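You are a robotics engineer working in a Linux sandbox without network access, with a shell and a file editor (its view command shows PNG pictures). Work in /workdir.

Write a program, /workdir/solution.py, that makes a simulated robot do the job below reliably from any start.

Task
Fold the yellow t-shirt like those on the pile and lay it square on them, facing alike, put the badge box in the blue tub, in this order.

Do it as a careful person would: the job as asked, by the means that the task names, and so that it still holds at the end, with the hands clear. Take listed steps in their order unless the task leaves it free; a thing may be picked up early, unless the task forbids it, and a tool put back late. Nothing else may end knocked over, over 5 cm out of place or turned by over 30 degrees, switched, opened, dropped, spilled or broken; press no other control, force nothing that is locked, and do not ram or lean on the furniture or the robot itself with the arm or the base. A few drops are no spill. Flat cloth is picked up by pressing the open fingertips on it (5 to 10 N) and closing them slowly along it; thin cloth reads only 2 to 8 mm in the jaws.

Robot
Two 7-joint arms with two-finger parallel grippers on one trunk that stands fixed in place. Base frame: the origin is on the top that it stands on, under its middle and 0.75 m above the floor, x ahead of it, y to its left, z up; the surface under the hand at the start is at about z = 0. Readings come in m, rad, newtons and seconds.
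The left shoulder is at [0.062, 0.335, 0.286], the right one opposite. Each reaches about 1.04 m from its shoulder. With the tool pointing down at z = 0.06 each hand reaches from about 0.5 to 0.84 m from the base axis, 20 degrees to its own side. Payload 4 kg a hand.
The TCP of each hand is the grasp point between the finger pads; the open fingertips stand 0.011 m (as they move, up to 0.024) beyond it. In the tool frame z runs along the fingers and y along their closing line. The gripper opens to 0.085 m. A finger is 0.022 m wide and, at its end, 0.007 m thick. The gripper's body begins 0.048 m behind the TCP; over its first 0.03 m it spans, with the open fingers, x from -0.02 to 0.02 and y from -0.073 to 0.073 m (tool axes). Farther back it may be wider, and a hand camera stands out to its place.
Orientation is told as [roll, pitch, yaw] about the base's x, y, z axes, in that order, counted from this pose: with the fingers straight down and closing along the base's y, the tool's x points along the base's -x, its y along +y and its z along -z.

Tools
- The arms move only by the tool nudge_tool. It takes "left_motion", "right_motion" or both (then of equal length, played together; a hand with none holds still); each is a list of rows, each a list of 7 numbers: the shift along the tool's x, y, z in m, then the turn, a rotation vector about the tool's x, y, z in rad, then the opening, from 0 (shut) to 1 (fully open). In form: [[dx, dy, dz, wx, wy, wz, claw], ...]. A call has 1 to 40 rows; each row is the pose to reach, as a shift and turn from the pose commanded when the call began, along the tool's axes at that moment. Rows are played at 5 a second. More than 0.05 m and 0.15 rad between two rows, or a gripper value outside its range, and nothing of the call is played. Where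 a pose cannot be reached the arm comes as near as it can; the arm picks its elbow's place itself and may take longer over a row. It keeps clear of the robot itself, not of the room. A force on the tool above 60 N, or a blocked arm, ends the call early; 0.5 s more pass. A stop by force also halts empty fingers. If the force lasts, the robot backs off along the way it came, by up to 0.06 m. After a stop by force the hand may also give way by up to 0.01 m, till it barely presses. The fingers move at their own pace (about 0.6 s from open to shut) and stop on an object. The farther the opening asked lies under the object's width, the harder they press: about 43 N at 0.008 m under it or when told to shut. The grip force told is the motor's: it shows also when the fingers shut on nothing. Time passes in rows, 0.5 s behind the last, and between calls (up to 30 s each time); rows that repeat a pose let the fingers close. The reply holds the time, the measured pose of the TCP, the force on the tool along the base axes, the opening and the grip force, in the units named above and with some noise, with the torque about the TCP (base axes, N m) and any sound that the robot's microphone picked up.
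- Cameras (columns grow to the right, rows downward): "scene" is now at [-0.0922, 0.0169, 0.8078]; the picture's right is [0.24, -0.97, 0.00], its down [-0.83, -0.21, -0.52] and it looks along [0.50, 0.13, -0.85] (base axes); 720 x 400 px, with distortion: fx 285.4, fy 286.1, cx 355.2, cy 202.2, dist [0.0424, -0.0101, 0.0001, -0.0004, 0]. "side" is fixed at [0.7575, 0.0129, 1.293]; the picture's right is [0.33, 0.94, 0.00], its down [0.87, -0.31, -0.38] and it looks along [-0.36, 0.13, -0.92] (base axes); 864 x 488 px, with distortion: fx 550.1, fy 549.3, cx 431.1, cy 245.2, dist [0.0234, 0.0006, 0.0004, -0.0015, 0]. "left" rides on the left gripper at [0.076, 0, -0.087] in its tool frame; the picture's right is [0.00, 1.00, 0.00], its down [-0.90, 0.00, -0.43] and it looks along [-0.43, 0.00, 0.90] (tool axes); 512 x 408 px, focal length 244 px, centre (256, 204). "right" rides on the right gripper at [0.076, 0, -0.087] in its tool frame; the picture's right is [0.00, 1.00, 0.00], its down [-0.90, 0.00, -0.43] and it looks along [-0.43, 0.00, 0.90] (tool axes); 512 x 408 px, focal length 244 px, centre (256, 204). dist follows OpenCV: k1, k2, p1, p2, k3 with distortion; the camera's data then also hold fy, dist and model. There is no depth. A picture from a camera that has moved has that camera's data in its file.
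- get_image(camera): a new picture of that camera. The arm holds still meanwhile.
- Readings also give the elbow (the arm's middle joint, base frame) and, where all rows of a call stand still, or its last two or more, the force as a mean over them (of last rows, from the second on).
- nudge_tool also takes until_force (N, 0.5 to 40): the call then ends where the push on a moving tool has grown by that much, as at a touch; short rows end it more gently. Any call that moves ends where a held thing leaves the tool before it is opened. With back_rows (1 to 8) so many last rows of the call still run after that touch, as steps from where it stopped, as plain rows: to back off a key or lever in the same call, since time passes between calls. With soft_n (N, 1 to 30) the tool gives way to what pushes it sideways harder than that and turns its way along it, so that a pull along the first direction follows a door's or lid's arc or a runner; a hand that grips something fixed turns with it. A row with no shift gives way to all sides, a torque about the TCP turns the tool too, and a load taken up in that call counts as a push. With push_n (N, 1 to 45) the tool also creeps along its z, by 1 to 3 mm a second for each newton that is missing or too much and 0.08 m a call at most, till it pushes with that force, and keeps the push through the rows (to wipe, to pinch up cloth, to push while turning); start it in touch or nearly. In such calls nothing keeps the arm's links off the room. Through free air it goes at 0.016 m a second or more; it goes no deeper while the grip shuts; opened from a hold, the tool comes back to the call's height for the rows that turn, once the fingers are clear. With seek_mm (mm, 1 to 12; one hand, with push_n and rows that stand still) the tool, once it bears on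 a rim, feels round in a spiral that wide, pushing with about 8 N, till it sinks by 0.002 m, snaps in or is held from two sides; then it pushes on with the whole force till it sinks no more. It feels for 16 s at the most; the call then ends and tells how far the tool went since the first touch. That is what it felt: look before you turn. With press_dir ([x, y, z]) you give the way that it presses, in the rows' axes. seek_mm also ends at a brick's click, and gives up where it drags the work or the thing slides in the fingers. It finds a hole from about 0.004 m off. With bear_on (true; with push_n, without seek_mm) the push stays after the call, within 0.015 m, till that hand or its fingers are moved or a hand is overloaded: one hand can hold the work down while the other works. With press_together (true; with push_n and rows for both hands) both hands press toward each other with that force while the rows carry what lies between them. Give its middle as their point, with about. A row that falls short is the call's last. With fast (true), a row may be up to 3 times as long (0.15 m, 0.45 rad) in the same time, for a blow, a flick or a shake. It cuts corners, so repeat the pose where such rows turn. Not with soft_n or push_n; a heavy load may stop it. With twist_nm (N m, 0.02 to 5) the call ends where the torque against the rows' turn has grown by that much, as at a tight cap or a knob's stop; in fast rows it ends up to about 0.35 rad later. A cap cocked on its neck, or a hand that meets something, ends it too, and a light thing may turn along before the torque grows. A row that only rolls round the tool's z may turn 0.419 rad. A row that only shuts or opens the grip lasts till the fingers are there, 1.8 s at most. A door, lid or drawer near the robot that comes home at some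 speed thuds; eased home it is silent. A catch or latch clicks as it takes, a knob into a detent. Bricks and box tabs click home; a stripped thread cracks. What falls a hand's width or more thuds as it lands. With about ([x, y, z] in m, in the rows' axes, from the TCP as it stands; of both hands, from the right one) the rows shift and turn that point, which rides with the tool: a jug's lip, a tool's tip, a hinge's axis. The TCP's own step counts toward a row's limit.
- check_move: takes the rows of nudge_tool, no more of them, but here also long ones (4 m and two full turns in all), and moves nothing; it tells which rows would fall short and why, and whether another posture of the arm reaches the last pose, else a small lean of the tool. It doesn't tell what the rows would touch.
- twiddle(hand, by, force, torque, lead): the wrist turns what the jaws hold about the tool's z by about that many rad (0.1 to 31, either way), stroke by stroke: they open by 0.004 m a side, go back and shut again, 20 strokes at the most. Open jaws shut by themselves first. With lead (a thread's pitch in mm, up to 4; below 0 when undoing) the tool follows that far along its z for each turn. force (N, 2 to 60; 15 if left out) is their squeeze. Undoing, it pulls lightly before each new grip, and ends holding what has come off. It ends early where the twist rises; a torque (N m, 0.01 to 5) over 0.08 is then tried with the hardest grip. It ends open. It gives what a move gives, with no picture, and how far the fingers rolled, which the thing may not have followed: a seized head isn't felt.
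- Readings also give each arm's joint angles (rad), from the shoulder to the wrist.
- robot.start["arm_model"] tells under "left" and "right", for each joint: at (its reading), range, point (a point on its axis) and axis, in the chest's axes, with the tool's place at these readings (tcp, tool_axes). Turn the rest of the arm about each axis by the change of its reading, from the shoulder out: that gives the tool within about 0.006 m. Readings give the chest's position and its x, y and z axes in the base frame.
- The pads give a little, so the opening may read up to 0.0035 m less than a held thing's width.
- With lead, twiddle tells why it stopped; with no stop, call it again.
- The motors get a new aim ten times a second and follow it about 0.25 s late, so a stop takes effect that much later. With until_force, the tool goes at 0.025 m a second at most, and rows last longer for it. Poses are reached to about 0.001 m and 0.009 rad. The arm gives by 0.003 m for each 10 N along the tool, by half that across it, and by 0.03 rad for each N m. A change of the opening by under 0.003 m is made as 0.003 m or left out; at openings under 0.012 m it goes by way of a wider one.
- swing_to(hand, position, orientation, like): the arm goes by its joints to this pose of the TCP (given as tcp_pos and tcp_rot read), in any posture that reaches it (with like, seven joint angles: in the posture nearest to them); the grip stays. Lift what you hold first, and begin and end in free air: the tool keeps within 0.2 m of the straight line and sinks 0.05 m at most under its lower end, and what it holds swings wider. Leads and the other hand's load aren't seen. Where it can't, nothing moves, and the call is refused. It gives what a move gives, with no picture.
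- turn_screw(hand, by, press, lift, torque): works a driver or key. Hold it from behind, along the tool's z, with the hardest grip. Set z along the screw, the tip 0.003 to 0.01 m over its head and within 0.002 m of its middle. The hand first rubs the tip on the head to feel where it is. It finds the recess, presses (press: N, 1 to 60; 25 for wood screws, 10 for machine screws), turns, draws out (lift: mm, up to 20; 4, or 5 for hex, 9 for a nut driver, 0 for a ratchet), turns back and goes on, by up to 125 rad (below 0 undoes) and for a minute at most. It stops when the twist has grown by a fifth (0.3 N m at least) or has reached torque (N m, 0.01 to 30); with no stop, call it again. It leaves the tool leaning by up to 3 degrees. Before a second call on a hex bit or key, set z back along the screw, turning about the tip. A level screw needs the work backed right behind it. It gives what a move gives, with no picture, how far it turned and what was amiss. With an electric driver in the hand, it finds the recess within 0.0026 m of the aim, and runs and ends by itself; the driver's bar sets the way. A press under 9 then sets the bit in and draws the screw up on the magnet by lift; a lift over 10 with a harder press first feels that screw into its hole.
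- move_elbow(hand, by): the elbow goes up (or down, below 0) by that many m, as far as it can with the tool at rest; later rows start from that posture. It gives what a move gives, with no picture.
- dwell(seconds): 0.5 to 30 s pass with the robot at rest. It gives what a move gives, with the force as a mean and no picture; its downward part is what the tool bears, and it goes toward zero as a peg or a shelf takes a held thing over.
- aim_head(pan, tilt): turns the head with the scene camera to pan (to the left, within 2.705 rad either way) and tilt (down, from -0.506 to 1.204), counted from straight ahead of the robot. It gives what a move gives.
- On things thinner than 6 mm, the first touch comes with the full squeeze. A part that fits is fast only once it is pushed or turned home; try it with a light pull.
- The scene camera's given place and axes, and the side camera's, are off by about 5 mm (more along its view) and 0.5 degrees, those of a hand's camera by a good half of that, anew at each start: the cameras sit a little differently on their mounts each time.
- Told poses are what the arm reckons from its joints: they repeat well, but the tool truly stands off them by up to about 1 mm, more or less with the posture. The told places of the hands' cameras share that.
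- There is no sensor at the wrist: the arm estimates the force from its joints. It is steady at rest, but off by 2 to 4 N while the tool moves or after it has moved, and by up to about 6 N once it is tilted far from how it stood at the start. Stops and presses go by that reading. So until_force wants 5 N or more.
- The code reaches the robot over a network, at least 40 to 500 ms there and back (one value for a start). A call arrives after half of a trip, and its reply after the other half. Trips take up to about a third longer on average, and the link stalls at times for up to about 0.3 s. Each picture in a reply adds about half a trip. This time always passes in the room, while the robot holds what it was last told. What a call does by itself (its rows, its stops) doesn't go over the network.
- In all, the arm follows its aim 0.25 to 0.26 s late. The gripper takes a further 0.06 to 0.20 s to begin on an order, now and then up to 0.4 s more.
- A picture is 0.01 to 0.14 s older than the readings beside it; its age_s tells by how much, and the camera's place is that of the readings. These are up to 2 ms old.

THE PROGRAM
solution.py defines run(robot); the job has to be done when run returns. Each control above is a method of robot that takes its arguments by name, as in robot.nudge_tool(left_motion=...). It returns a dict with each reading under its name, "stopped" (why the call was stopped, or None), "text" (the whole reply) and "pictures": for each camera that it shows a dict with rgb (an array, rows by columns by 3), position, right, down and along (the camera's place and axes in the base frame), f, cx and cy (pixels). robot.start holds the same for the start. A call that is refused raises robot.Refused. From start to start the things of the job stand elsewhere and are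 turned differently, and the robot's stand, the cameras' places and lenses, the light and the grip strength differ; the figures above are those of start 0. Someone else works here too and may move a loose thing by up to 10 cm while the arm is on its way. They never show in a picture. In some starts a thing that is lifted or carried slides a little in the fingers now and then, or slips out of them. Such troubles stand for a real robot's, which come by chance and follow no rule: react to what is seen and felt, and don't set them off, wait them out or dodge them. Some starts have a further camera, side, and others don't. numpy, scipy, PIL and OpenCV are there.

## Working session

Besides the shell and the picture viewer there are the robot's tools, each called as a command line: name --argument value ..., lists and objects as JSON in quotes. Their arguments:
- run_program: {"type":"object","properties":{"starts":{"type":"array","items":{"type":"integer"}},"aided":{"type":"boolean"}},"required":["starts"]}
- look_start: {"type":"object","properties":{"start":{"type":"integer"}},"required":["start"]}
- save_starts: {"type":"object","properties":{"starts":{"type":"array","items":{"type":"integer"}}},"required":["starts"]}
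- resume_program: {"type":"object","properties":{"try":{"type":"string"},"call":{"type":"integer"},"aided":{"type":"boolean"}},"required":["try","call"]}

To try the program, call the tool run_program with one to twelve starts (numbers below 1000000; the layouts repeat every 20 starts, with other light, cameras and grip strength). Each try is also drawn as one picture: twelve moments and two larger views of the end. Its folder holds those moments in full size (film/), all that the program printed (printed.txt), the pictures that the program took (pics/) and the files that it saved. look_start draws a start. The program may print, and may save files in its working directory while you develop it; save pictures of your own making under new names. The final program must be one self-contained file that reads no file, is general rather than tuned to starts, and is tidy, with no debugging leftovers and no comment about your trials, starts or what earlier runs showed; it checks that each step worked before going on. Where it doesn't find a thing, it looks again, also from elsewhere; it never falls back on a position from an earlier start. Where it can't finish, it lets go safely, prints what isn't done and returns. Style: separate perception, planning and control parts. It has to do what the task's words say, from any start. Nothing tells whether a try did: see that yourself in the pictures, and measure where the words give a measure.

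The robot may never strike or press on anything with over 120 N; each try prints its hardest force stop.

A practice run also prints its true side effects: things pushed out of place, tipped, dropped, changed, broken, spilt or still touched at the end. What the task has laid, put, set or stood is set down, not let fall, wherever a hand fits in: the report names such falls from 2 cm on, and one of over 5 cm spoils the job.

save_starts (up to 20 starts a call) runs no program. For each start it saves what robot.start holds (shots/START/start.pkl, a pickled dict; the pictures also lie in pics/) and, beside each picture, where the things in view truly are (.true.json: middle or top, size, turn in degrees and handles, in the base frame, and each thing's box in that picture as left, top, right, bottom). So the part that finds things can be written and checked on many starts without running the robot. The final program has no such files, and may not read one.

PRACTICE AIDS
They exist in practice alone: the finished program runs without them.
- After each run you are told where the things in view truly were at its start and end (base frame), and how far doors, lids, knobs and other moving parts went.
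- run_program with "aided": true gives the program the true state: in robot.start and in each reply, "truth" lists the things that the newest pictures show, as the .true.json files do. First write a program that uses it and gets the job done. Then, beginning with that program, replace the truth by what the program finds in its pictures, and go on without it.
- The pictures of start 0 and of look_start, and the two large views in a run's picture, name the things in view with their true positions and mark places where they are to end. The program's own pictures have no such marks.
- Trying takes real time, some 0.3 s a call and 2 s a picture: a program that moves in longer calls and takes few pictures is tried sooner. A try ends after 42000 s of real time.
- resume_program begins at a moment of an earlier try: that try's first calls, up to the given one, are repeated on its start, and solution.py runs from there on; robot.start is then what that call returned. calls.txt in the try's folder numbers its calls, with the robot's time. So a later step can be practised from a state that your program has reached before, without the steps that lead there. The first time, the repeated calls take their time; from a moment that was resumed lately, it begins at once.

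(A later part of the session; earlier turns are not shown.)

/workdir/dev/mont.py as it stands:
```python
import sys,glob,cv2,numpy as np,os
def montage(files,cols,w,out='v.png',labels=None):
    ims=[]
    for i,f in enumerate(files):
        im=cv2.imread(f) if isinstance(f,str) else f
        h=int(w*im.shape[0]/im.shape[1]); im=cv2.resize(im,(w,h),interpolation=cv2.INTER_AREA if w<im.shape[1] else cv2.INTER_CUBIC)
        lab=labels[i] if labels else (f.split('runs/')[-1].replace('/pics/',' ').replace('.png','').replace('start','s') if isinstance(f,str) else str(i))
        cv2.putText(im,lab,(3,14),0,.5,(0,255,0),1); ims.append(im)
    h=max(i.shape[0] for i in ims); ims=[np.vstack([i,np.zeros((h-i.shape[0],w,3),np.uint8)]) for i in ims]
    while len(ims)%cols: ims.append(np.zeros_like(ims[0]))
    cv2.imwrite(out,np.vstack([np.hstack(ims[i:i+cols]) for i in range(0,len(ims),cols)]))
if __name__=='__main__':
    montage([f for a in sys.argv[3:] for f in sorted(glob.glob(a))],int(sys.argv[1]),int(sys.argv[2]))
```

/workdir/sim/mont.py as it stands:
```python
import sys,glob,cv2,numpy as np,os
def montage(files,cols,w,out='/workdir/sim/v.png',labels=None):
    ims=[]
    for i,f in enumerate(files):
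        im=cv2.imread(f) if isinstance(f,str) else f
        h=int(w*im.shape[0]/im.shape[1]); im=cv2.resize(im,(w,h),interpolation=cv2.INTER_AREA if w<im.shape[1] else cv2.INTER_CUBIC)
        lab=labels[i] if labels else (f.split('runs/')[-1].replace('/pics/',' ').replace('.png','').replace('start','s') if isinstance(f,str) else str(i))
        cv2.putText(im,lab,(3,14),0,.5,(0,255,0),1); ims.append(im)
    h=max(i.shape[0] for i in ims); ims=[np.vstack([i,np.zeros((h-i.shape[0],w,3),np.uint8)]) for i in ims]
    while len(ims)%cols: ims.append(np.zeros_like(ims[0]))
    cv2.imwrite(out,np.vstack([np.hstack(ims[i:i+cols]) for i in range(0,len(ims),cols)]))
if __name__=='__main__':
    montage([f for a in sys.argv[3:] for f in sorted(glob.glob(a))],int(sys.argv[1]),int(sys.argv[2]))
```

```bash
cd /workdir; cat src/d_control.py src/e_desk.py
```

```text
# ================================================================ control

class Rig:
    """Both arms and the head, driven through waypoints."""

    def __init__(self, robot):
        self.robot = robot
        self.state = robot.start
        self.now = {}
        for hand in HANDS:
            self.now[hand] = np.array([0, 0, 0, 0, 90, 180, min(self.gap(hand), OPEN)], float)
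            self._adopt_measured(hand)

    def gap(self, hand):
        return float(self.state[hand + '_width'])

    def holds_cloth(self, hand):
        return self.now[hand][6] == 0 and self.gap(hand) > 0.0007

    def force(self, hand):
        return np.array(self.state[hand + '_force'], float)

    def tip(self, hand):
        return self.now[hand][:3].copy()

    def _measured(self, hand):
        axes = Rotation.from_euler('xyz', self.state[hand + '_tcp_rot']).as_matrix() @ FINGERS_DOWN
        return np.array(self.state[hand + '_tcp_pos']) + TIP * axes[:, 2], axes

    def _adopt_measured(self, hand):
        tip, axes = self._measured(hand)
        guess = self.now[hand][3:6].copy()

        def misfit(angles):
            return np.r_[Rotation.from_matrix(axes.T @ tool_axes(*angles)).as_rotvec(), 5e-4 * (angles - guess)]

        self.now[hand] = np.r_[tip, least_squares(misfit, guess).x, self.now[hand][6]]

    def swing(self, hand, waypoint):
        """Go to a waypoint by the joints, into the posture with the elbow up."""
        axes = tool_axes(*waypoint[3:6])
        self.state = self.robot.swing_to(
            hand=hand, position=(waypoint[:3] - TIP * axes[:, 2]).tolist(),
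            orientation=Rotation.from_matrix(axes @ FINGERS_DOWN).as_euler('xyz').tolist(),
            like=[-float(np.radians(waypoint[3])) * SIDE[hand], 0.3, 0.0, 1.5, 0.0, 1.3, 0.0])
        self.now[hand] = np.r_[waypoint[:6], self.now[hand][6]]
        self._adopt_measured(hand)

    def _rows(self, hand, track):
        """Rows for nudge_tool, and whether they are too long for plain rows."""
        track = np.vstack([self.now[hand], track])
        axes = np.array([tool_axes(*waypoint[3:6]) for waypoint in track])
        tcps = track[:, :3] - TIP * axes[:, :, 2]
        turns = Rotation.from_matrix(axes[0].T @ axes)
        too_long = (np.linalg.norm(np.diff(tcps, axis=0), axis=1).max() > 0.049
                    or (turns[:-1].inv() * turns[1:]).magnitude().max() > 0.145)
        rows = np.c_[(tcps - tcps[0]) @ axes[0], turns.as_rotvec(), np.clip(track[:, 6] / OPEN, 0, 1)]
        return rows[1:].tolist(), bool(too_long)

    def _split_sharp_turns(self, tracks):
        """The tracks with rows put in wherever one row would turn a tool too far."""
        full = {hand: np.vstack([self.now[hand], track]) for hand, track in tracks.items()}
        turns = [Rotation.from_matrix([tool_axes(*waypoint[3:6]) for waypoint in track]) for track in full.values()]
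        parts = np.ceil(np.max([(r[:-1].inv() * r[1:]).magnitude() for r in turns], 0) / 0.36 + 1e-9)
        return {hand: resample(track, parts, 1) for hand, track in full.items()}

    def play(self, tracks, **options):
        """Play one waypoint a row; tell whether the hands arrived. Options go to nudge_tool."""
        tracks = self._split_sharp_turns(tracks)
        for first in range(0, len(next(iter(tracks.values()))), 40):
            arguments = dict(options)
            for hand, track in tracks.items():
                arguments[hand + '_motion'], too_long = self._rows(hand, track[first:first + 40])
                if too_long:
                    arguments['fast'] = True
            self.state = self.robot.nudge_tool(**arguments)
            arrived = not self.state['stopped']
            for hand, track in tracks.items():
                self.now[hand] = track[first:first + 40][-1].copy()
                tip, axes = self._measured(hand)
                askew = Rotation.from_matrix(axes.T @ tool_axes(*self.now[hand][3:6])).magnitude()
                arrived = arrived and norm(tip - self.tip(hand)) < 0.015 and askew < 0.08
            for hand in tracks:
                astray = norm(self._measured(hand)[0] - self.tip(hand)) > 0.003 and norm(self.force(hand)) < 4
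                if options or astray or not arrived:
                    self._adopt_measured(hand)
            if not arrived:
                return False
        return True

    def try_move(self, *legs, speed=0.4, calm=1, **options):
        """Play legs in turn. A leg maps hands to waypoints and may set its 'speed' and least 'rows'."""
        hands = [hand for hand in HANDS if any(hand in leg for leg in legs)]
        keys, rows = [np.array([self.now[hand] for hand in hands])], []
        for leg in legs:
            keys.append(np.array([leg.get(hand, last) for hand, last in zip(hands, keys[-1])]))
            step = keys[-1] - keys[-2]
            turn = abs(np.c_[step[:, 3:6], step[:, 3] - step[:, 5]]).max()
            travel = np.linalg.norm(step[:, :3], axis=1).max() / (leg.get('speed', speed) * ROW_TIME)
            rows.append(np.ceil(max(leg.get('rows', 1), travel, turn / 16) - 1e-6))
        track = resample(np.reshape(keys, (len(keys), -1)), rows, calm)
        return self.play({hand: track[:, 7 * i:7 * i + 7] for i, hand in enumerate(hands)}, **options)

    def move(self, *legs, **options):
        if not self.try_move(*legs, **options):
            raise Trouble('an arm did not get to its place')

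    def hop(self, goals, *legs, clearance=0.11):
        """Go to waypoints by way of a safe height, then play further legs."""
        def raised(waypoints):
            return {hand: shifted(waypoints[hand], (0, 0, max(clearance - waypoints[hand][2], 0))) for hand in goals}

        route = [leg for leg, end in ((raised(self.now), self.now), (raised(goals), goals))
                 if any(end[hand][2] < clearance - 0.005 for hand in goals)]
        self.move(*route, goals, *legs)

    def carry(self, hold, *stances, speed=0.3, calm=6):
        """Take a two-handed hold through stances, easing in from the tools' present poses."""
        tracks = hold.tracks(stances, speed, calm)
        for hand, track in tracks.items():
            fade = np.linspace(1, 0, min(len(track), 8) + 1)[1:, None]
            track[:len(fade), :6] += fade * (self.now[hand] - hold.waypoints(hold.stance)[hand])[:6]
        hold.stance = np.array(stances[-1], float)
        if not self.play(tracks):
            raise Trouble('the hands did not get to their place with the shirt')

    def wait(self, seconds):
        self.state = self.robot.dwell(seconds=seconds)

    def _limbs(self, camera):
        """Capsules round the parts of the arms that may stand in a camera's way."""
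        limbs = []
        for hand in HANDS:
            if hand != camera:
                tip, axes = self._measured(hand)
                elbow, wrist = np.array(self.state[hand + '_elbow']), tip - WRIST_TO_TIP * axes[:, 2]
                palm = tip - 0.11 * axes[:, 2]
                limbs += [(at_height(SHOULDER[hand], 0), SHOULDER[hand], 0.06), (SHOULDER[hand], elbow, 0.075),
                          (elbow, wrist, 0.07), (wrist, palm, 0.06), (palm, palm + 0.08 * axes[:, 0], 0.06),
                          (palm, tip - 0.02 * axes[:, 2], 0.04 + self.gap(hand) / 2)]
        return limbs

    def look(self, camera):
        picture = self.robot.get_image(camera=camera)['pictures'][camera]
        return View(picture, self._limbs(camera), self.gap(camera) if camera in HANDS else None)

    def aim_head(self, point):
        offset = np.asarray(point, float) - HEAD
        self.state = self.robot.aim_head(pan=float(np.arctan2(offset[1], offset[0])),
                                         tilt=float(np.arctan2(-offset[2], norm(offset[:2]))))


# ================================================================ the job: the rigid things

LEFT_ZONE = np.array([[0.1, 0.3], [0.76, 0.94]])    # where the pile, the box and the tub are sought
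RIGHT_ZONE = np.array([[0.2, -0.45], [0.6, 0.05]])  # where the basket's middle is sought
BASKET_ASIDE = -0.375           # y of the basket's middle while the shirt is spread out
PILE_NEAR = 0.325               # y of the pile's middle where both hands reach over it
FREE_UP_TO = 0.48               # y up to which the table is needed for the shirt
OTHER_LOOKS = (((0.0, 0.0), 0.0), ((0.03, -0.06), 0.08), ((-0.06, 0.05), 0.08), ((0.0, -0.12), 0.14))


class Desk:
    """Finds the rigid things, makes room among them, puts them back and moves the box."""

    def __init__(self, rig):
        self.rig = rig
        self.pile = self.basket = self.box = self.tray = self.tub = None
        self.homes = {}

    # ---------------------------------------------------------------- finding

    def search(self, hand, name, point, height, finder, yaw=0.0):
        for shift, rise in OTHER_LOOKS:
            self.rig.hop({hand: viewpoint(hand, np.add(point, shift), height + rise, yaw)})
            found = finder(self.rig.look(hand))
            if found is not None:
                return found
        raise Trouble(f'the {name} is not to be seen')

    def find_pile(self, near, top):
        zone = (np.maximum(near - (0.3, 0.25), TABLE[0]), np.minimum(near + (0.3, 0.25), TABLE[1] + 0.02))
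        self.pile = self.search('left', 'pile', near, 0.4, lambda view: find_pile(view, zone, top), 90.0)
        return self.pile

    def find_basket(self):
        middle = RIGHT_ZONE.mean(0)
        self.basket = self.search('right', 'basket', self.basket.origin if self.basket else middle, 0.42,
                                  lambda view: find_rim(view, BASKET, middle, 0.25, np.arange(-40, 41, 2)))
        return self.basket

    def find_small_thing(self, name, last, colour, size, foot):
        """Find the box or the tub from close by; if it is not known yet, from afar first."""
        def finder(view):
            return find_block(view, colour, size, foot, LEFT_ZONE)

        last = last or self.search('left', name, LEFT_ZONE.mean(0) + (0.17, 0), 0.36, finder)
        return self.search('left', name, last.origin, 0.2, finder)

    def find_box(self):
        self.box = self.find_small_thing('badge box', self.box, is_red, BOX, FLOOR_THICKNESS)
        return self.box

    def find_tub(self):
        self.tub = self.find_small_thing('blue tub', self.tub, is_blue, TUB, 0.0)
        return self.tub

    def find_tray(self):
        near = (self.tray or self.box).origin
        self.tray = self.search('left', 'tray', near, 0.22,
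                                lambda view: find_rim(view, TRAY, near, 0.11, np.arange(-90, 90, 4)))
        return self.tray

    def survey(self):
        """Find everything, and feel how high the pile is."""
        self.find_tub()
        self.find_box()
        self.find_tray()
        pile = self.find_pile(LEFT_ZONE.mean(0) + (-0.04, 0.1), 0.04)
        above = upright('left', at_height(pile.origin, pile.top + 0.04), 0.0)
        self.rig.hop({'left': above})
        self.rig.try_move({'left': shifted(above, (0, 0, -0.07))}, speed=0.025, until_force=6)
        self.find_pile(pile.origin, self.rig.tip('left')[2])

    # ---------------------------------------------------------------- sliding

    def push(self, hand, x, start, end, z, yaw):
        """Push along y with both open fingertips."""
        down, there = (upright(hand, (x, y, z - tip_shortfall(OPEN)), yaw, OPEN) for y in (start, end))
        back = shifted(there, (0, 0.012 * np.sign(start - end), 0))
        self.rig.hop({hand: shifted(down, (0, 0, 0.08))}, clearance=0.18)
        self.rig.try_move({hand: down}, speed=0.025, until_force=8)
        if self.rig.tip(hand)[2] < down[2] + 0.003:
            self.rig.move({hand: down}, {hand: there, 'speed': 0.1}, {hand: back}, {hand: shifted(back, (0, 0, 0.18))})

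    def slide_basket(self, y):
        """Push the basket's left wall from outside or inside till its middle is at y."""
        for _ in range(4):
            basket = self.find_basket()
            self.homes.setdefault('basket', basket.origin)
            if abs(basket.origin[1] - y) < 0.018:
                return
            side = np.sign(basket.origin[1] - y)
            wall = basket.origin[1] + BASKET[1] / 2
            end = y + BASKET[1] / 2 + side * (FINGER_WIDTH / 2 + 0.002)
            self.push('right', basket.origin[0], wall + side * 0.035, end, 0.016, 90.0)
            basket.origin[1] = y
        raise Trouble('the basket does not slide')

    def slide_board(self, y, top=None):
        """Push the board under the pile till the pile's middle is at y."""
        for _ in range(4):
            pile = self.find_pile(self.pile.origin, top or self.pile.top)
            self.homes.setdefault('pile', pile.origin)
            if abs(pile.origin[1] - y) < 0.015:
                return
            side = np.sign(pile.origin[1] - y)
            edge = side * (pile.size[1] / 2 + BOARD_MARGIN + FINGER_WIDTH / 2)
            self.push('left', pile.origin[0], pile.origin[1] + edge + side * 0.014, y + edge, 0.0015, 90.0 * side)
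            pile.origin[1] = y
        raise Trouble('the board does not slide')

    def slide_tray(self, goal):
        """Drag the tray to a point by the box that stands in it."""
        for _ in range(4):
            tray = self.find_tray()
            self.homes.setdefault('tray', tray.origin)
            if norm(tray.origin - goal) < 0.015:
                return
            self.grip_box()
            if not tray.covers(self.box.origin, -0.02):
                self.set_box_down(tray)
            grip = self.rig.now['left']
            play = 0.011 * unit(goal - tray.origin)
            ends = [upright('left', at_height(point, grip[2]), grip[3] - grip[5], grip[6]) for point in (goal + play, goal)]
            self.rig.move(*({'left': end} for end in ends), speed=0.06)
            self.let_box_go()
            tray.origin, self.box.origin = goal, goal
        raise Trouble('the tray does not slide')

    def make_room(self):
        corners = np.vstack([self.tray.corners(), self.box.corners()])
        board_end = self.pile.corners(BOARD_MARGIN)[:, 0].max()
        if corners[:, 0].min() < board_end + 0.01 or corners[:, 1].min() < FREE_UP_TO:
            extent = np.ptp(self.tray.corners(), axis=0) / 2
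            self.slide_tray(np.array([max(self.tray.origin[0], board_end + 0.025 + extent[0]),
                                      self.tub.corners()[:, 1].min() - 0.012 - extent[1]]))
        self.slide_basket(BASKET_ASIDE)

    # ---------------------------------------------------------------- the box

    def holds_box(self):
        return abs(self.rig.gap('left') - BOX[1]) < 0.007

    def grip_box(self):
        for _ in range(5):
            box = self.find_box()
            yaw = easy_yaw('left', box.origin, box.angle)
            above, down = (upright('left', at_height(box.origin, z), yaw, OPEN) for z in (box.top + 0.02, 0.014))
            self.rig.hop({'left': above})
            again = find_block(self.rig.look('left'), is_red, BOX, FLOOR_THICKNESS, LEFT_ZONE)
            if again is None or norm(again.origin - box.origin) > 0.01:
                continue
            if self.rig.try_move({'left': down}, speed=0.025, until_force=8):
                self.rig.move({'left': shifted(down, gap=BOX[1] - 0.004), 'rows': 4}, {'rows': 2})
                if self.holds_box():
                    return
            self.let_box_go()
        raise Trouble('the badge box cannot be gripped')

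    def set_box_down(self, vessel):
        """Carry the box low over the rims and lower it into the tray or the tub till it stands."""
        grip = self.rig.now['left'].copy()
        over = upright('left', at_height(vessel.origin, grip[2] + TUB[2] + 0.008),
                       easy_yaw('left', vessel.origin, vessel.angle), grip[6])
        self.rig.move({'left': shifted(grip, (0, 0, over[2] - grip[2]))}, {'left': over}, speed=0.12)
        if not self.holds_box():
            raise Trouble('the badge box slipped out')
        self.rig.try_move({'left': shifted(over, (0, 0, grip[2] - over[2] - 0.008))}, speed=0.02, until_force=6)
        if self.rig.tip('left')[2] > grip[2] + 0.02:
            self.rig.hop({'left': shifted(grip, (0, 0, 0.01))}, {'left': grip, 'speed': 0.03}, clearance=over[2])
            raise Trouble('the badge box did not go in')
        self.box.origin = vessel.origin.copy()

    def let_box_go(self):
        loose = shifted(self.rig.now['left'], gap=max(self.rig.gap('left'), BOX[1] + 0.014))
        self.rig.move({'left': loose}, {'rows': 2}, {'left': shifted(loose, (0, 0, 0.09)), 'speed': 0.15})

    def put_box_in_tub(self):
        for _ in range(4):
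            tub = self.find_tub()
            if tub.covers(self.find_box().origin, -0.015):
                return
            self.grip_box()
            try:
                self.set_box_down(tub)
            except Trouble as trouble:
                print(f'Trying again: {trouble}.')
            self.let_box_go()
        raise Trouble('the badge box does not stay in the tub')
```

```bash
cd /workdir; cat src/f_shirt.py
```

```text
# ================================================================ the job: the shirt

PINCH_GAP, PINCH_FORCE = 0.05, 8.0
NEAR_X = 0.215                  # x at which the hands end when they lay the shirt toward the robot
RIGHT_END = -0.225              # y from which the spread shirt lies
FOLD_X = 0.43                   # x of the half-folded shirt's middle
DIAGONAL = 0.68                 # a shirt that hangs this long is held by a corner
LOWEST_REACH = 0.18             # z under which a level hand's camera would meet the basket
TUCK = 0.02                     # cloth taken up by a pinch and the round of a fold


class Folder:
    """Spreads the shirt out, folds it and lays it on the pile."""

    def __init__(self, rig, desk):
        self.rig, self.desk = rig, desk

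    # ---------------------------------------------------------------- gripping

    def require(self, *hands):
        if not all(self.rig.holds_cloth(hand) for hand in hands):
            raise Trouble('the shirt is not in the fingers')

    def pinch(self, spots, height=0.0):
        """Press the open fingertips on flat cloth and close them along it. Spots: hand -> (point, yaw)."""
        down = {hand: touching(hand, at_height(point, height + 0.004), yaw, PINCH_GAP)
                for hand, (point, yaw) in spots.items()}
        self.rig.hop({hand: shifted(down[hand], (0, 0, 0.04)) for hand in down}, {**down, 'speed': 0.1})
        gaps = PINCH_GAP * np.array([1, 1, 0.75, 0.5, 0.25, 0])
        self.rig.play({hand: np.array([shifted(down[hand], gap=gap) for gap in gaps]) for hand in down},
                      push_n=PINCH_FORCE)
        self.require(*down)

    def release(self, *hands):
        loose = {hand: shifted(self.rig.now[hand], gap=0.04) for hand in hands}
        self.rig.move(loose, {'rows': 1}, {hand: shifted(loose[hand], (0, 0, 0.11)) for hand in hands}, speed=0.25)

    def put_down(self):
        """Lower whatever the hands hold to the table's middle and let go of it."""
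        hands = [hand for hand in HANDS if self.rig.holds_cloth(hand)]
        if hands:
            spots = {hand: (0.45, -0.02 + 0.12 * SIDE[hand] * (len(hands) - 1)) for hand in hands}
            high = max(0.3, *(self.rig.tip(hand)[2] for hand in hands))
            for hand in set(HANDS) - set(hands):
                self.rig.hop({hand: upright(hand, (0.42, 0.45 * SIDE[hand], 0.35), gap=OPEN)})
            self.rig.try_move(*({hand: upright(hand, (*spots[hand], z)) for hand in hands} for z in (high, 0.05)))
        self.release(*HANDS)

    def survey(self):
        """Look at the table with both hands and the head."""
        self.rig.hop({hand: viewpoint(hand, np.array([0.43, y]), 0.42, 90.0 * SIDE[hand])
                      for hand, y in (('left', 0.31), ('right', -0.09))})
        return Cloth([self.rig.look(camera) for camera in (*HANDS, 'scene')], self.desk.pile)

    # ---------------------------------------------------------------- from a heap to two corners

    def pick_up(self, cloth):
        """Take the heap by a fold on its top; give the hand that has it."""
        hand = 'left' if cloth.thickest_spot()[1] > 0.15 else 'right'
        self.rig.hop({OTHER[hand]: reaching_in(OTHER[hand], (0.6, 0.1 * SIDE[OTHER[hand]], 0.35), 0.2, OPEN),
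                      hand: viewpoint(hand, cloth.thickest_spot(), 0.33)})
        spot = Cloth([self.rig.look(hand)], self.desk.pile, 0.05).thickest_spot()
        for z in (0.085, 0.055, 0.025) if self.desk.basket.covers(spot) else ():
            down = upright(hand, at_height(spot, z), gap=0.06)
            self.rig.move({hand: shifted(down, (0, 0, 0.08))}, {hand: down}, {hand: shifted(down, gap=0)}, speed=0.3)
            if self.rig.holds_cloth(hand):
                return hand
        self.pinch({hand: (spot, outward(hand, spot))})
        return hand

    def find_tip(self, holder):
        """Bring the free hand's camera level with the lowest lobe; give its place once it is still."""
        rig, taker, last = self.rig, OTHER[holder], None
        for _ in range(8):
            self.require(holder)
            head = rig.look('scene')
            hanging = hanging_cloth(head, rig.tip(holder), self.desk.pile)
            if not len(hanging):
                continue
            rough = lowest_part(hanging, 0.02)
            height = max(rough[2] + 0.02, LOWEST_REACH)
            if abs(height - rig.tip(taker)[2]) > 0.05:
                rig.move({taker: reaching_in(taker, at_height(rig.tip(holder), height), 0.17, OPEN)})
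                continue
            tip = hanging_tip(rig.look(taker), head, rig.tip(holder), self.desk.pile, 0.022)
            if tip is not None and last is not None and norm(tip - last) < 0.015:
                return (tip + last) / 2
            last = tip
        if last is None:
            raise Trouble('the end of the hanging shirt is not to be seen')
        return last

    def take_tip(self, holder):
        """Grip the lowest lobe of the hanging shirt with the free hand."""
        rig, taker = self.rig, OTHER[holder]
        for depth in (0.02, 0.035, 0.03):
            tip = self.find_tip(holder)
            there = reaching_in(taker, tip, -depth, OPEN)
            rig.move({taker: reaching_in(taker, tip, 0.08, OPEN)}, {taker: there, 'speed': 0.2},
                     {taker: shifted(there, gap=0)})
            if rig.holds_cloth(taker):
                return
            rig.move({taker: reaching_in(taker, tip, 0.17, OPEN)})
        raise Trouble('the end of the hanging shirt cannot be gripped')

    def hand_over(self, holder):
        """Raise the lower grip over the upper one, which then lets go."""
        rig, riser = self.rig, OTHER[holder]
        length = norm(rig.tip(holder) - rig.tip(riser)) - 0.03
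        top = hanging_pose(riser, 0.97)
        below = top[:3] + length * np.array([0, 0.2 * SIDE[holder], -0.98])
        end = {riser: top, holder: reaching_in(holder, below, 0.0, 0.0)}
        rig.move(*wheel(rig.now, end, riser), speed=0.35, calm=5)
        rig.move({holder: shifted(end[holder], gap=OPEN)}, {'rows': 2},
                 {holder: reaching_in(holder, below, 0.15, OPEN)},
                 {holder: reaching_in(holder, at_height(top, 0.26), 0.17, OPEN)})

    def take_corners(self, holder):
        """Regrip by the lowest point till the hands have two opposite corners, and hold them level."""
        rig = self.rig
        high = upright(holder, at_height(rig.tip(holder), 0.6))
        rig.move({holder: high}, {holder: hanging_pose(holder, 0.85)}, speed=0.35, calm=6)
        for regrips in range(5):
            self.take_tip(holder)
            length = norm(rig.tip('left') - rig.tip('right'))
            if regrips and length > DIAGONAL - 0.02 * (regrips - 1):
                break
            self.hand_over(holder)
            holder = OTHER[holder]
        else:
            raise Trouble('the shirt does not unfurl')
        end = {hand: upright(hand, (0.70, 0.155 + SIDE[hand] * length / 2, 0.55), 90.0 * SIDE[hand]) for hand in HANDS}
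        rig.move(*wheel(rig.now, end, OTHER[holder]), speed=0.35, calm=5)
        self.require(*HANDS)

    # ---------------------------------------------------------------- spreading

    def take_side(self):
        """Lay the shirt doubled along its diagonal, keep the hem corner and pinch the sleeve on its side."""
        rig = self.rig
        hold = Hold(rig.now)
        rig.carry(hold, (0.73, 0.155, 0.5, 90), (NEAR_X, 0.155, 0.015, 90), calm=3)
        cloth = Cloth([rig.look('scene')], self.desk.pile)
        match, hem_hand, angle, leaf, other_leaf = find_doubled_shirt(cloth, {hand: rig.tip(hand) for hand in HANDS})
        if match < 0.65:
            raise Trouble('the shirt is not held by a hem corner')
        hand, side = OTHER[hem_hand], SIDE[hem_hand]
        if angle < 33:
            self.release(*HANDS)
            return self.take_far_side(self.survey(), other_leaf)
        self.release(hand)
        rig.hop({hand: viewpoint(hand, leaf.world((side * 0.25, 0.14)), 0.3)})
        self.pinch({hand: sleeve_spot(Cloth([rig.look(hand)], self.desk.pile), leaf, side)})
        hold = Hold(rig.now)
        hold.twist[hem_hand] = 90.0 * side - 90
        return hold, hem_hand

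    def spread(self, hold, hem_hand):
        """Lift the shirt by one side and lay it out toward the robot."""
        rig = self.rig
        y = RIGHT_END + hold.span / 2 + (0.1 if hem_hand == 'left' else 0.015)
        line = 90 + 2 * SIDE[hem_hand]
        x, _, _, turn = hold.stance
        rig.carry(hold, (max(x, 0.45), y, 0.3, (turn + line) / 2), (0.62, y, 0.66, line), (0.8, y, 0.63, line))
        self.require(*HANDS)
        rig.try_move(hold.waypoints(hold.stance, 0.05), speed=0.025, until_force=6)
        hold.span = Hold(rig.now).span - 0.006
        rig.carry(hold, (NEAR_X + 0.015, y, 0.025, line), (NEAR_X, y, 0.01, line), calm=3)
        self.release(*HANDS)

    def take_far_side(self, cloth, place):
        """Pinch the hem corner and the sleeve on the side away from the robot."""
        side = np.sign(direction(place.angle)[0])
        hem_hand = 'left' if side > 0 else 'right'
        self.pinch({hem_hand: hem_spot(cloth, place, side), OTHER[hem_hand]: sleeve_spot(cloth, place, side)})
        return Hold(self.rig.now), hem_hand

    # ---------------------------------------------------------------- folding

    def fold_in_half(self, cloth, place):
        """Lift the shirt by both side seams and lay it down with the lower half underneath."""
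        length = self.desk.pile.size[0] + 0.003
        spots = {hand: seam_spot(cloth, place, SIDE[hand], length) for hand in HANDS}
        turn = -90 - wrap(place.angle - 90)
        self.pinch({hand: (point, easy_yaw(hand, point, yaw, turn)) for hand, (point, yaw) in spots.items()})
        hold = Hold(self.rig.now)
        x, y, _, line = hold.stance
        self.rig.carry(hold, (x, y, 0.2, line), (FOLD_X, y, length + 0.05, line), (FOLD_X, 0.0, length + 0.05, 0),
                       (FOLD_X, RIGHT_END - 0.025, length + 0.03, 0))
        self.require(*HANDS)
        end = RIGHT_END + length - 0.015
        self.rig.carry(hold, (FOLD_X, end - 0.015, 0.025, 0), (FOLD_X, end, 0.01, 0), speed=0.25, calm=3)
        self.release(*HANDS)

    def lay_on_pile(self, cloth, place):
        """Pinch both layers along one side fold and let the shirt down on the pile in a zigzag."""
        rig, pile = self.rig, self.desk.pile
        u = pile.size[1] / 2 + TUCK
        hidden_hem = 2 * pile.size[0] - SHIRT_LENGTH + TUCK
        grips = np.array([(u, max(hidden_hem, top_edge(u)) + 0.025), (u, pile.size[0] - 0.022)])
        self.pinch({hand: (place.world(grip), place.angle + 90) for hand, grip in zip(('right', 'left'), grips)})
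        hold = Hold(rig.now)
        x, y, _, line = hold.stance
        stances = zigzag(pile, grips)
        high = stances[0][2]
        rig.carry(hold, (x - 0.05, y, 0.2, line), (x - 0.12, y, high, line), stances[0], speed=0.25)
        self.require(*HANDS)
        rig.carry(hold, *stances[1:], speed=0.2, calm=2)
        self.release(*HANDS)

    # ---------------------------------------------------------------- the whole fold

    def next_step(self):
        """Do what the shirt, as it lies, needs next; tell whether it is then on the pile."""
        cloth, desk = self.survey(), self.desk
        if not cloth.area:
            raise Trouble('the shirt is not to be seen')
        state, place = assess(cloth, desk.pile)
        if state == 'halved':
            desk.slide_board(PILE_NEAR)
            self.lay_on_pile(cloth, place)
            return True
        if 'pile' in desk.homes:
            desk.slide_board(desk.homes['pile'][1])
        if state == 'flat':
            self.fold_in_half(cloth, place)
        elif state == 'open':
            self.spread(*self.take_far_side(cloth, place))
        else:
            self.take_corners(self.pick_up(cloth))
            self.spread(*self.take_side())
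        return False

    def fold(self):
        for _ in range(14):
            try:
                if self.next_step():
                    return
            except Trouble as trouble:
                print(f'Trying again: {trouble}.')
                self.put_down()
        raise Trouble('the shirt could not be folded')


# ================================================================ the job

def run(robot):
    rig = Rig(robot)
    desk = Desk(rig)
    folder = Folder(rig, desk)
    rig.swing('right', viewpoint('right', RIGHT_ZONE.mean(0), 0.42, 0.0))
    rig.swing('left', viewpoint('left', LEFT_ZONE.mean(0) + (0.17, 0), 0.36, 0.0))
    rig.aim_head((0.55, 0.085, 0.07))
    desk.survey()
    desk.make_room()
    folder.fold()
    rig.hop({'right': upright('right', (0.42, -0.3, 0.3), gap=OPEN)})
    desk.slide_board(desk.homes['pile'][1], desk.pile.top + 0.025)
    desk.slide_basket(desk.homes['basket'][1])
    if 'tray' in desk.homes:
        desk.slide_tray(desk.homes['tray'])
    desk.put_box_in_tub()
    rig.hop({hand: upright(hand, (0.42, 0.35 * SIDE[hand], 0.35), gap=OPEN) for hand in HANDS})
```

```bash
cd /workdir; ls; ls sim dev runs; cat sim/two.sh sim/ck.sh; cat sim/lab2.py; cat sim/y3.py; cat solution.py | head -80
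```

```text
__pycache__
dev
pics
runs
shots
sim
solution.py
src
start0
dev:
base.py
c1.py
col.py
e2.py
e3.py
geo.py
kin.py
m1.py
m_left0.png
m_left1.png
m_scene0.png
m_scene1.png
m_side0.png
m_side1.png
mk.sh
mock.py
mont.py
p1.py
p2.py
p3.py
per.py
t1.py
v.png
v2.png
v2.py
v3.py

runs:
002_start1
003_start0
004_start0
004_start1
004_start10
004_start11
004_start2
004_start3
004_start4
004_start5
004_start6
004_start7
004_start8
004_start9
005_start0
005_start1
005_start2
005_start3

sim:
a.txt
b.txt
ck.sh
cloth.py
go.py
heaps
jit.py
kin.py
lab.py
lab2.py
mont.py
o
old_a_head.py
old_c_control.py
render.py
t0.py
tops.py
two.sh
v.png
v1.png
v2.png
world.py
x0.py
x1.py
x2.py
x2b.py
x3.py
x4.py
x5.py
x6.py
y1.py
y2.py
y3.py
#!/bin/bash
# two.sh N1 N2 args...
a=$1; b=$2; shift 2
timeout 500 python go.py $a "$@" > a.txt 2>&1 &
timeout 500 python go.py $b "$@" > b.txt 2>&1
wait; for f in a.txt b.txt; do tail -n ${T:-30} $f | cut -c1-200; echo ----; done
#!/bin/bash
# ck.sh prefix N1 N2 args...
p=$1; a=$2; b=$3; shift 3
timeout 500 python go.py $a "ck='/tmp/$p$a.pkl'" "$@" > a.txt 2>&1 &
timeout 500 python go.py $b "ck='/tmp/$p$b.pkl'" "$@" > b.txt 2>&1
wait; for f in a.txt b.txt; do tail -n ${T:-30} $f | cut -c1-200; echo ----; done
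import go as G
from go import *
def setup(n=0,quiet=True,**par):
    R=Robot(n,verbose=not quiet,**par); G.R=R; R.fresh=True; R.th['basket'].c[1]=-.375
    for k in('tray','box'): R.th[k].c[:2]=.66,.57
    rig=Rig(R); desk=Desk(rig); f=Folder(rig,desk); T=R.th['pile']; b=R.th['basket']
    desk.pile=Block(T.c[0],T.c[1],np.degrees(T.yaw)-90,(.363,.287,.045)); desk.basket=Block(b.c[0],b.c[1],0,BASKET)
    C.POS[:,1]-=.27; C.POS[:,2]+=.0
    for h in HANDS: rig.swing(h,upright(h,(.42,.3*SIDE[h],.3),0.,OPEN))
    rig.aim_head((0.55,0.085,0.07)); return R,rig,desk,f
def flat(R,xc,y0,up,rev=False):
    C.POS[:,0]=xc+(-1 if up!=rev else 1)*C.UV[:,0]; C.POS[:,1]=y0+(.675-C.UV[:,1] if rev else C.UV[:,1]); C.POS[:,2]=.001; C.DV[:]=0; R.quiet=0
def txt(im,t): im=im[...,::-1].copy(); cv2.putText(im,t,(4,16),0,.55,(0,255,0),2); return im
def top(R,c=(.42,.15),span=.95,t=''): return txt(RD.render(RD.lookat(np.array([c[0]-.001,c[1],3.]),(*c,0),480*3/span,(480,400)),(480,400),R.parts(False)[:-14]),t)
def look(R,o,c,span=.6,t='',arms=False):
    o=np.array(c)+np.array(o,float); return txt(RD.render(RD.lookat(o,c,480*np.linalg.norm(o-c)/span,(480,400)),(480,400),R.parts(arms)),t)
def flatness():
    best=None
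    for m in(1,-1):
        U=C.UV*[m,1]; k=abs(C.UV[:,0])<.2; A=U[k]-U[k].mean(0); B=C.POS[k,:2]-C.POS[k,:2].mean(0); a=np.arctan2((A[:,0]*B[:,1]-A[:,1]*B[:,0]).sum(),(A*B).sum()); e=np.linalg.norm(A@Rz(a)[:2,:2].T-B,axis=1)
        if best is None or e.mean()<best[0]: best=(e.mean(),e.max(),np.degrees(a))
    return f'e{best[0]*1000:.0f}/{best[1]*1000:.0f} a{wrap(best[2],180):.0f}'
def par(fn,args,cols,w=330):
    for k in range(2):
        if os.fork()==0:
            out=[]
            for a in args[k::2]:
                try: out.append(fn(*a))
                except BaseException: print(a,traceback.format_exc()[-500:]); out.append([np.zeros((400,480,3),np.uint8)])
            pickle.dump(out,open(f'/tmp/par{k}.pkl','wb')); sys.stdout.flush(); os._exit(0)
    os.wait(); os.wait(); Q=[pickle.load(open(f'/tmp/par{k}.pkl','rb')) for k in range(2)]
    ims=[im for i in range(len(args)) for im in Q[i%2][i//2]]; mont.montage(ims,cols,w,labels=['']*len(ims))
G.QUIET[0]=True
def resume(name,**par):
    R,rig,desk,f=setup(); R.load(name+'.pkl'); C.params(**{**R.par,**par}); rig.now=pickle.load(open(name+'.st','rb')); rig.state=R.start; return R,rig,desk,f
def slide(R,desk,y):
    d=y-R.th['pile'].c[1]
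    for k in('pile','board'): R.th[k].c[1]+=d
    desk.pile.origin[1]=y; R.by=R.th['board'].c[1]
def final(R):
    T=R.th['pile']; L=T.local(C.POS[:,:3]); a=np.c_[-L[:,1],L[:,0]]; n=T.local(R.point(0,.03))
    return f'x{a[:,0].min()*1e3+181:.0f},{a[:,0].max()*1e3-181:.0f} y{a[:,1].min()*1e3+143:.0f},{a[:,1].max()*1e3-143:.0f} n{n[0]*1e3:.0f} h{C.POS[:,2].max()*1e3-45:.0f}'
from lab2 import *
def go(lb):
    R,rig,desk,f=resume(f'/tmp/half{lb}'); c=f.survey(); st,pl=assess(c,desk.pile); slide(R,desk,.335); P=R.th['pile'].c
    ims=[]; oc=rig.carry; n=[0]
    def carry(hold,*a,**k):
        if not n[0]:
            print(lb,{h:R.held_uv(h)[::4].tolist() for h in HANDS}); oc(hold,*a,**k); ims.extend([look(R,(0,s*2,.3),(.38,.26,.33),.8,f'{lb}') for s in(1,-1)])
        else:
            oc(hold,*a[:2],**k); ims.append(look(R,(2,0,.3),(.38,.33,.18),.6));oc(hold,*a[2:],**k); R.th['pile'].mat=9; ims.append(top(R,P[:2],.6,final(R)))
        n[0]+=1
    rig.carry=carry; f.lay_on_pile(c,pl); ims.append(top(R,P[:2],.6,final(R))); ims.append(look(R,(-1,-1.5,.7),P,.6)); return ims
par(go,[(.01,),(.014,),(.018,),(.024,)],6,320)
import numpy as np, time, os, sys, cv2, json
from scipy.spatial.transform import Rotation as Rot
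np.set_printoptions(precision=3,suppress=True,linewidth=200)
R0=np.diag([-1.,1,-1])
H=('left','right'); OTHER={'left':'right','right':'left'}; SIDE={'left':1,'right':-1}
SH={'left':np.array([.06,.33,.286]),'right':np.array([.06,-.33,.286])}
def rpy(v): return Rot.from_euler('xyz',v).as_matrix()@R0
def tool(az,el,roll=0.):
    a,e=np.radians([az,el])
    z=np.array([np.cos(e)*np.cos(a),np.cos(e)*np.sin(a),-np.sin(e)])
    x=np.array([np.sin(e)*np.cos(a),np.sin(e)*np.sin(a),np.cos(e)])
    return np.stack([x,np.cross(z,x),z],1)@Rot.from_rotvec([0,0,np.radians(roll)]).as_matrix()
def azim(h,p): return np.degrees(np.arctan2(p[1]-SH[h][1],p[0]-SH[h][0]))
def steep(h,p,lim=0.70):
    d=np.hypot(*(np.array(p[:2])-SH[h][:2]))
    for el in np.arange(90,-35,-1.):
        e=np.radians(el)
        if np.hypot(d-.31*np.cos(e),p[2]+.31*np.sin(e)-.286)<lim: return el
    return el
def pose(h,p,roll=0,el=None,az=None,g=0):
    return np.array([*p,azim(h,p) if az is None else az,steep(h,p) if el is None else el,roll,g],float)
def project(p,X):
    X=np.asarray(X,float)-np.asarray(p['position'])
    z=np.maximum(X@np.asarray(p['along']),1e-3); x=X@np.asarray(p['right'])/z; y=X@np.asarray(p['down'])/z
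    if 'dist' in p:
        k1,k2,p1,p2,k3=p['dist']; r=np.minimum(x*x+y*y,4); s=1+r*(k1+r*(k2+r*k3))
        x,y=x*s+2*p1*x*y+p2*(r+2*x*x),y*s+p1*(r+2*y*y)+2*p2*x*y
    return np.stack([p['f']*x+p['cx'],p.get('fy',p['f'])*y+p['cy']],-1)
def yellow(rgb):
    r,g,b=cv2.GaussianBlur(rgb.astype(np.float32),(0,0),0.8).transpose(2,0,1)
    return (b<0.55*r)&(g-b>0.55*(r-b))&(g<r*1.0)&(r>25)
def plane_mask(p,X):
    uv=project(p,X).astype(np.float32)
    return cv2.remap(yellow(p['rgb']).astype(np.uint8),uv[...,0],uv[...,1],cv2.INTER_NEAREST)
def biggest(m):
    m=cv2.morphologyEx(m,cv2.MORPH_OPEN,np.ones((3,3),np.uint8))
    n,l,st,_=cv2.connectedComponentsWithStats(m)
    return l==1+np.argmax(st[1:,4]) if n>1 else m>0
class Out(Exception): pass
_LOG=open("log.txt","w")
def print(*a,flush=True): _LOG.write(" ".join(map(str,a))+"\n"); _LOG.flush()
class Bot:
    def __init__(s,robot,deadline):
        s.r=robot; s.last=robot.start; s.dead=deadline; s.c={}; s.cmd={}; s.t0=time.time(); s.truth=None; s.n=0
        for h in H: s.sync(h)
        s.note(s.last)
    def sync(s,h): s.cmd[h]=(np.array(s.last[h+'_tcp_pos']),rpy(s.last[h+'_tcp_rot']))
    def note(s,r):
        for t in r.get('truth',[]) or []:
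            if t['name']=='yellow t-shirt': s.truth=t
    def call(s,name,**kw):
        if time.time()>s.dead: raise Out()
        t=time.time(); t0=s.last.get('t',0); r=getattr(s.r,name)(**kw); s.n+=1
        if 'left_tcp_pos' in r: s.last=r
        s.note(r)
        print(f"[{s.n}] {name} {kw.get('camera','')} t={r.get('t')} dt={r.get('t',t0)-t0:.1f} real={time.time()-t:.0f} clock={time.strftime('%H:%M:%S')} stop={r.get('stopped')}",flush=True)
        return r
    def show(s,h):
        r=s.last; print('    ',h,r[h+'_tcp_pos'],'err',np.array(r[h+'_tcp_pos'])-s.cmd[h][0],'F',r[h+'_force'],'w',r[h+'_width'],'q',np.round(r[h+'_joint angles'],2),flush=True)
    def swing(s,h,P):
        R=tool(*P[3:6]); e=Rot.from_matrix(R@R0).as_euler('xyz')
        s.call('swing_to',hand=h,position=list(map(float,P[:3])),orientation=list(map(float,e)),like=[float(-SIDE[h]*np.radians(P[3])),.3,0,1.5,0,1.3,float(SIDE[h]*np.radians(P[5]))])
        s.c[h]=P.copy(); s.c[h][6]=min(1,s.last[h+'_width']/.085); s.sync(h); s.show(h)
    def play(s,*segs,step=0.08,turn=0.25,**kw):
        """each seg: dict hand->pose, optional n / step"""
        hands=[h for h in H if any(h in g for g in segs)]; cur={h:s.c[h].copy() for h in hands}; tr={h:[] for h in hands}
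        for g in segs:
            n=g.get('n',1); st=g.get('step',step)
            for h in hands:
                if h in g:
                    a,b=cur[h],g[h]; Rs=[tool(*(a+(b-a)*k/8)[3:6]) for k in range(9)]
                    ang=8*max(Rot.from_matrix(Rs[k].T@Rs[k+1]).magnitude() for k in range(8))
                    n=max(n,int(np.ceil(np.linalg.norm((b-a)[:3])/st)),int(np.ceil(ang/turn)))
            for h in hands:
                b=g.get(h,cur[h]); tr[h]+=[cur[h]+(b-cur[h])*k/n for k in range(1,n+1)]; cur[h]=b.copy()
        N=len(tr[hands[0]])
        for i in range(0,N,40):
            a={}; fast=False
            for h in hands:
                p,R=s.cmd[h]; rows=[]; pp,RR=p,R
```

```bash
cd /workdir; wc -l sim/*.py sim/*.c* 2>/dev/null; cat sim/go.py 2>/dev/null | head -120; ls runs/005_start0 runs/005_start0/*| head -60; cat runs/005_start0/calls.txt | head -30
```

```text
  182 sim/cloth.py
   78 sim/go.py
  155 sim/jit.py
   43 sim/kin.py
   62 sim/lab.py
   42 sim/lab2.py
   13 sim/mont.py
   85 sim/old_a_head.py
  124 sim/old_c_control.py
   79 sim/render.py
   13 sim/t0.py
   12 sim/tops.py
  271 sim/world.py
    3 sim/x0.py
   16 sim/x1.py
   25 sim/x2.py
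   25 sim/x2b.py
   16 sim/x3.py
   17 sim/x4.py
   24 sim/x5.py
   19 sim/x6.py
   11 sim/y1.py
   13 sim/y2.py
   12 sim/y3.py
 1340 total
"""run the whole program in the stand-in"""
import os,sys,time,shutil,glob,traceback,re
os.environ['OMP_NUM_THREADS']=os.environ['OPENBLAS_NUM_THREADS']='1'
from world import *
cv2.setNumThreads(1)
import mont
np.set_printoptions(precision=3,suppress=True,linewidth=200)
for _f in sorted(glob.glob('/workdir/src/?_*.py')): exec(compile(open(_f).read(),_f,'exec'))
def brief(x):
    if isinstance(x,Block): return f'B({x.origin} {x.angle:.0f} {x.size})'
    if isinstance(x,Warp): return f'W({x.world((0,0))} {x.angle:.0f} {x.stretch:.2f})'
    if isinstance(x,Place): return f'P({x.origin} {x.angle:.0f})'
    if isinstance(x,(tuple,list)): return '('+','.join(map(brief,x))+')'
    if isinstance(x,float): return f'{x:.3f}'
    return str(x) if isinstance(x,(str,int,np.ndarray,type(None),np.bool_)) else ''
R=None; STOP=[None,1]; QUIET=[False]
class Stop(BaseException): pass
def trace(owner,name,state=False):
    get=(lambda:getattr(owner,name)) if owner else (lambda:globals()[name]); fn=get()
    def w(*a,**k):
        if QUIET[0]: return fn(*a,**k)
        if state: checkpoint(name,a[0])
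        try: r=fn(*a,**k)
        except Trouble as e: print(f'[{R.calls}] t={R.t:.0f} {name} TROUBLE {e}'); raise
        print(f'[{R.calls}] t={R.t:.0f}/{R.awake:.0f} {name} {brief(r)}',*([{h:R.held_uv(h).mean(0).tolist() and np.round(R.held_uv(h).mean(0),2).tolist() for h in HANDS if len(R.h[h].att)}] if owner is Folder else []))
        if name==STOP[0]: STOP[1]-=1
        if STOP[1]<=0: raise Stop()
        return r
    setattr(owner,name,w) if owner else globals().__setitem__(name,w)
def checkpoint(name,f):
    R.save(f'{R.out}/ck{R.calls:03d}.pkl'); pickle.dump(({k:v for k,v in f.desk.__dict__.items() if k!='rig'},f.rig.now),open(f'{R.out}/ck{R.calls:03d}.st','wb'))
for n in('pick_up','find_tip','take_tip','hand_over','take_corners','take_side','spread','take_far_side','fold_in_half','lay_on_pile','pinch','put_down'): trace(Folder,n)
trace(Folder,'next_step',True)
for n in('survey','find_basket','slide_basket','slide_board','slide_tray','put_box_in_tub'): trace(Desk,n)
for n in('assess','find_doubled_shirt'): trace(None,n)
_find=Cloth.find
def _f(self,length):
    pl,m=_find(self,length); outline=along_outline(shirt_outline(length),.02)
    if not QUIET[0]:
        im=np.dstack([self.mask*200,self.ink*255,~self.seen*100]).astype(np.uint8); cv2.polylines(im,[np.rint(((pl.world(outline)-TABLE[0])/CELL)[:,::-1]).astype(np.int32)],True,(0,255,255)); im=im[::-1,::-1].copy()
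        cv2.putText(im,f'{m:.2f} {pl.angle:.0f} {pl.stretch:.2f}',(4,350),0,.8,(0,255,0),2); cv2.imwrite(f'{R.out}/m{R.calls:03d}_{outline[:,1].max():.2f}.png',im)
    return pl,m
Cloth.find=_f
_ft=Folder.take_tip
def _take_tip(self,holder):
    if R.fresh: R.rehang(holder); R.idle(.4)
    return _ft(self,holder)
Folder.take_tip=_take_tip
_pd=Folder.put_down; NTR=[0]
def _put_down(self):
    NTR[0]-=1
    if NTR[0]<0: raise Stop()
    return _pd(self)
Folder.put_down=_put_down
def outline(res=.002):
    P=C.POS[:,:2]; o=P.min(0)-.02; m=np.zeros((np.ptp(P,axis=0)[::-1]/res+21).astype(int),np.uint8)
    for t in C.TRI: cv2.fillConvexPoly(m,np.rint((P[t]-o)/res).astype(np.int32),1)
    return m,o,res
def score(r):
    T=r.th['pile']; L=T.local(C.POS[:,:3]); a=np.c_[-L[:,1],L[:,0]]; n=T.local(r.point(0,.03))
    print('RESULT x',a[:,0].min().round(3),a[:,0].max().round(3),'y',a[:,1].min().round(3),a[:,1].max().round(3),'size',np.ptp(a,axis=0),'neck',np.array([-n[1],n[0]]),'top',C.POS[:,2].max().round(3))
    print({k:(np.round(T.c-T.c0,3).tolist()) for k,T in r.th.items()})
def go(n,stop=None,ck=None,tag='',times=1,troubles=0,fresh=True,dense=0,layers=9,**par):
    global R; NTR[0]=troubles; out=f'/workdir/sim/o/{n}{tag}'; STOP[:]=stop,times
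    if ck: state=open(ck[:-3]+'st','rb').read(); shutil.copy(ck,f'/tmp/ck{os.getpid()}.pkl')
    shutil.rmtree(out,ignore_errors=True); os.makedirs(out); par={'lb':.018,'comp':.03,**par}; R=Robot(n,out=out,**par); t=time.time()
    R.fresh=fresh; R.dense=dense; R.layers=layers
    try:
        if ck:
            R.load(f'/tmp/ck{os.getpid()}.pkl'); R.fresh=fresh; R.dense=dense; R.layers=layers; C.params(**{**R.par,**par}); rig=Rig(R); d,rig.now=pickle.loads(state); desk=Desk(rig); desk.__dict__.update(d); Folder(rig,desk).fold()
        else: run(R)
    except Stop: pass
    except Exception: print(traceback.format_exc()[-700:])
    for h in HANDS:
        Q=np.array([q for c,k,q,d in R.qlog if k==h]); D=[(abs(d).max().round(2),c,int(abs(d).argmax())) for c,k,q,d in R.qlog if k==h]; print(h,'q',Q.min(0).round(1),Q.max(0).round(1),'steps',sorted({c:(float(a),c,j) for a,c,j in sorted(D)}.values())[::-1][:4])
    score(R); print('wall',round(time.time()-t),'sim',round(R.t),'awake',round(R.awake)); return R
if __name__=='__main__':
    go(int(sys.argv[1]),**eval('dict('+','.join(sys.argv[2:])+')'))
runs/005_start0/calls.txt
runs/005_start0/film.png
runs/005_start0/log.txt
runs/005_start0/printed.txt
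runs/005_start0/solution.py

runs/005_start0:
calls.txt
film
film.png
log.txt
pics
printed.txt
solution.py

runs/005_start0/film:
00_0s.png
01_7s.png
02_7s.png
03_16s.png
04_22s.png
05_22s.png
06_28s.png
07_28s.png
08_35s.png
09_41s.png
10_41s.png
11_44s.png

runs/005_start0/pics:
000_left.json
000_left.png
000_right.json
000_right.png
000_scene.json
000_scene.png
000_side.json
000_side.png
006_left.json
006_left.png
010_side.json
010_side.png
015_left.json
015_left.png
023_left.json
023_left.png
1 7.5 s swing_to
2 16.0 s swing_to
3 17.7 s nudge_tool
4 18.0 s get_image
5 21.9 s nudge_tool
6 23.9 s nudge_tool
7 24.2 s get_image
8 26.4 s nudge_tool
9 28.5 s nudge_tool
10 30.9 s nudge_tool
11 31.2 s get_image
12 35.3 s nudge_tool
13 37.3 s nudge_tool
14 39.3 s nudge_tool
15 40.7 s nudge_tool
16 43.1 s nudge_tool
17 43.5 s get_image
```

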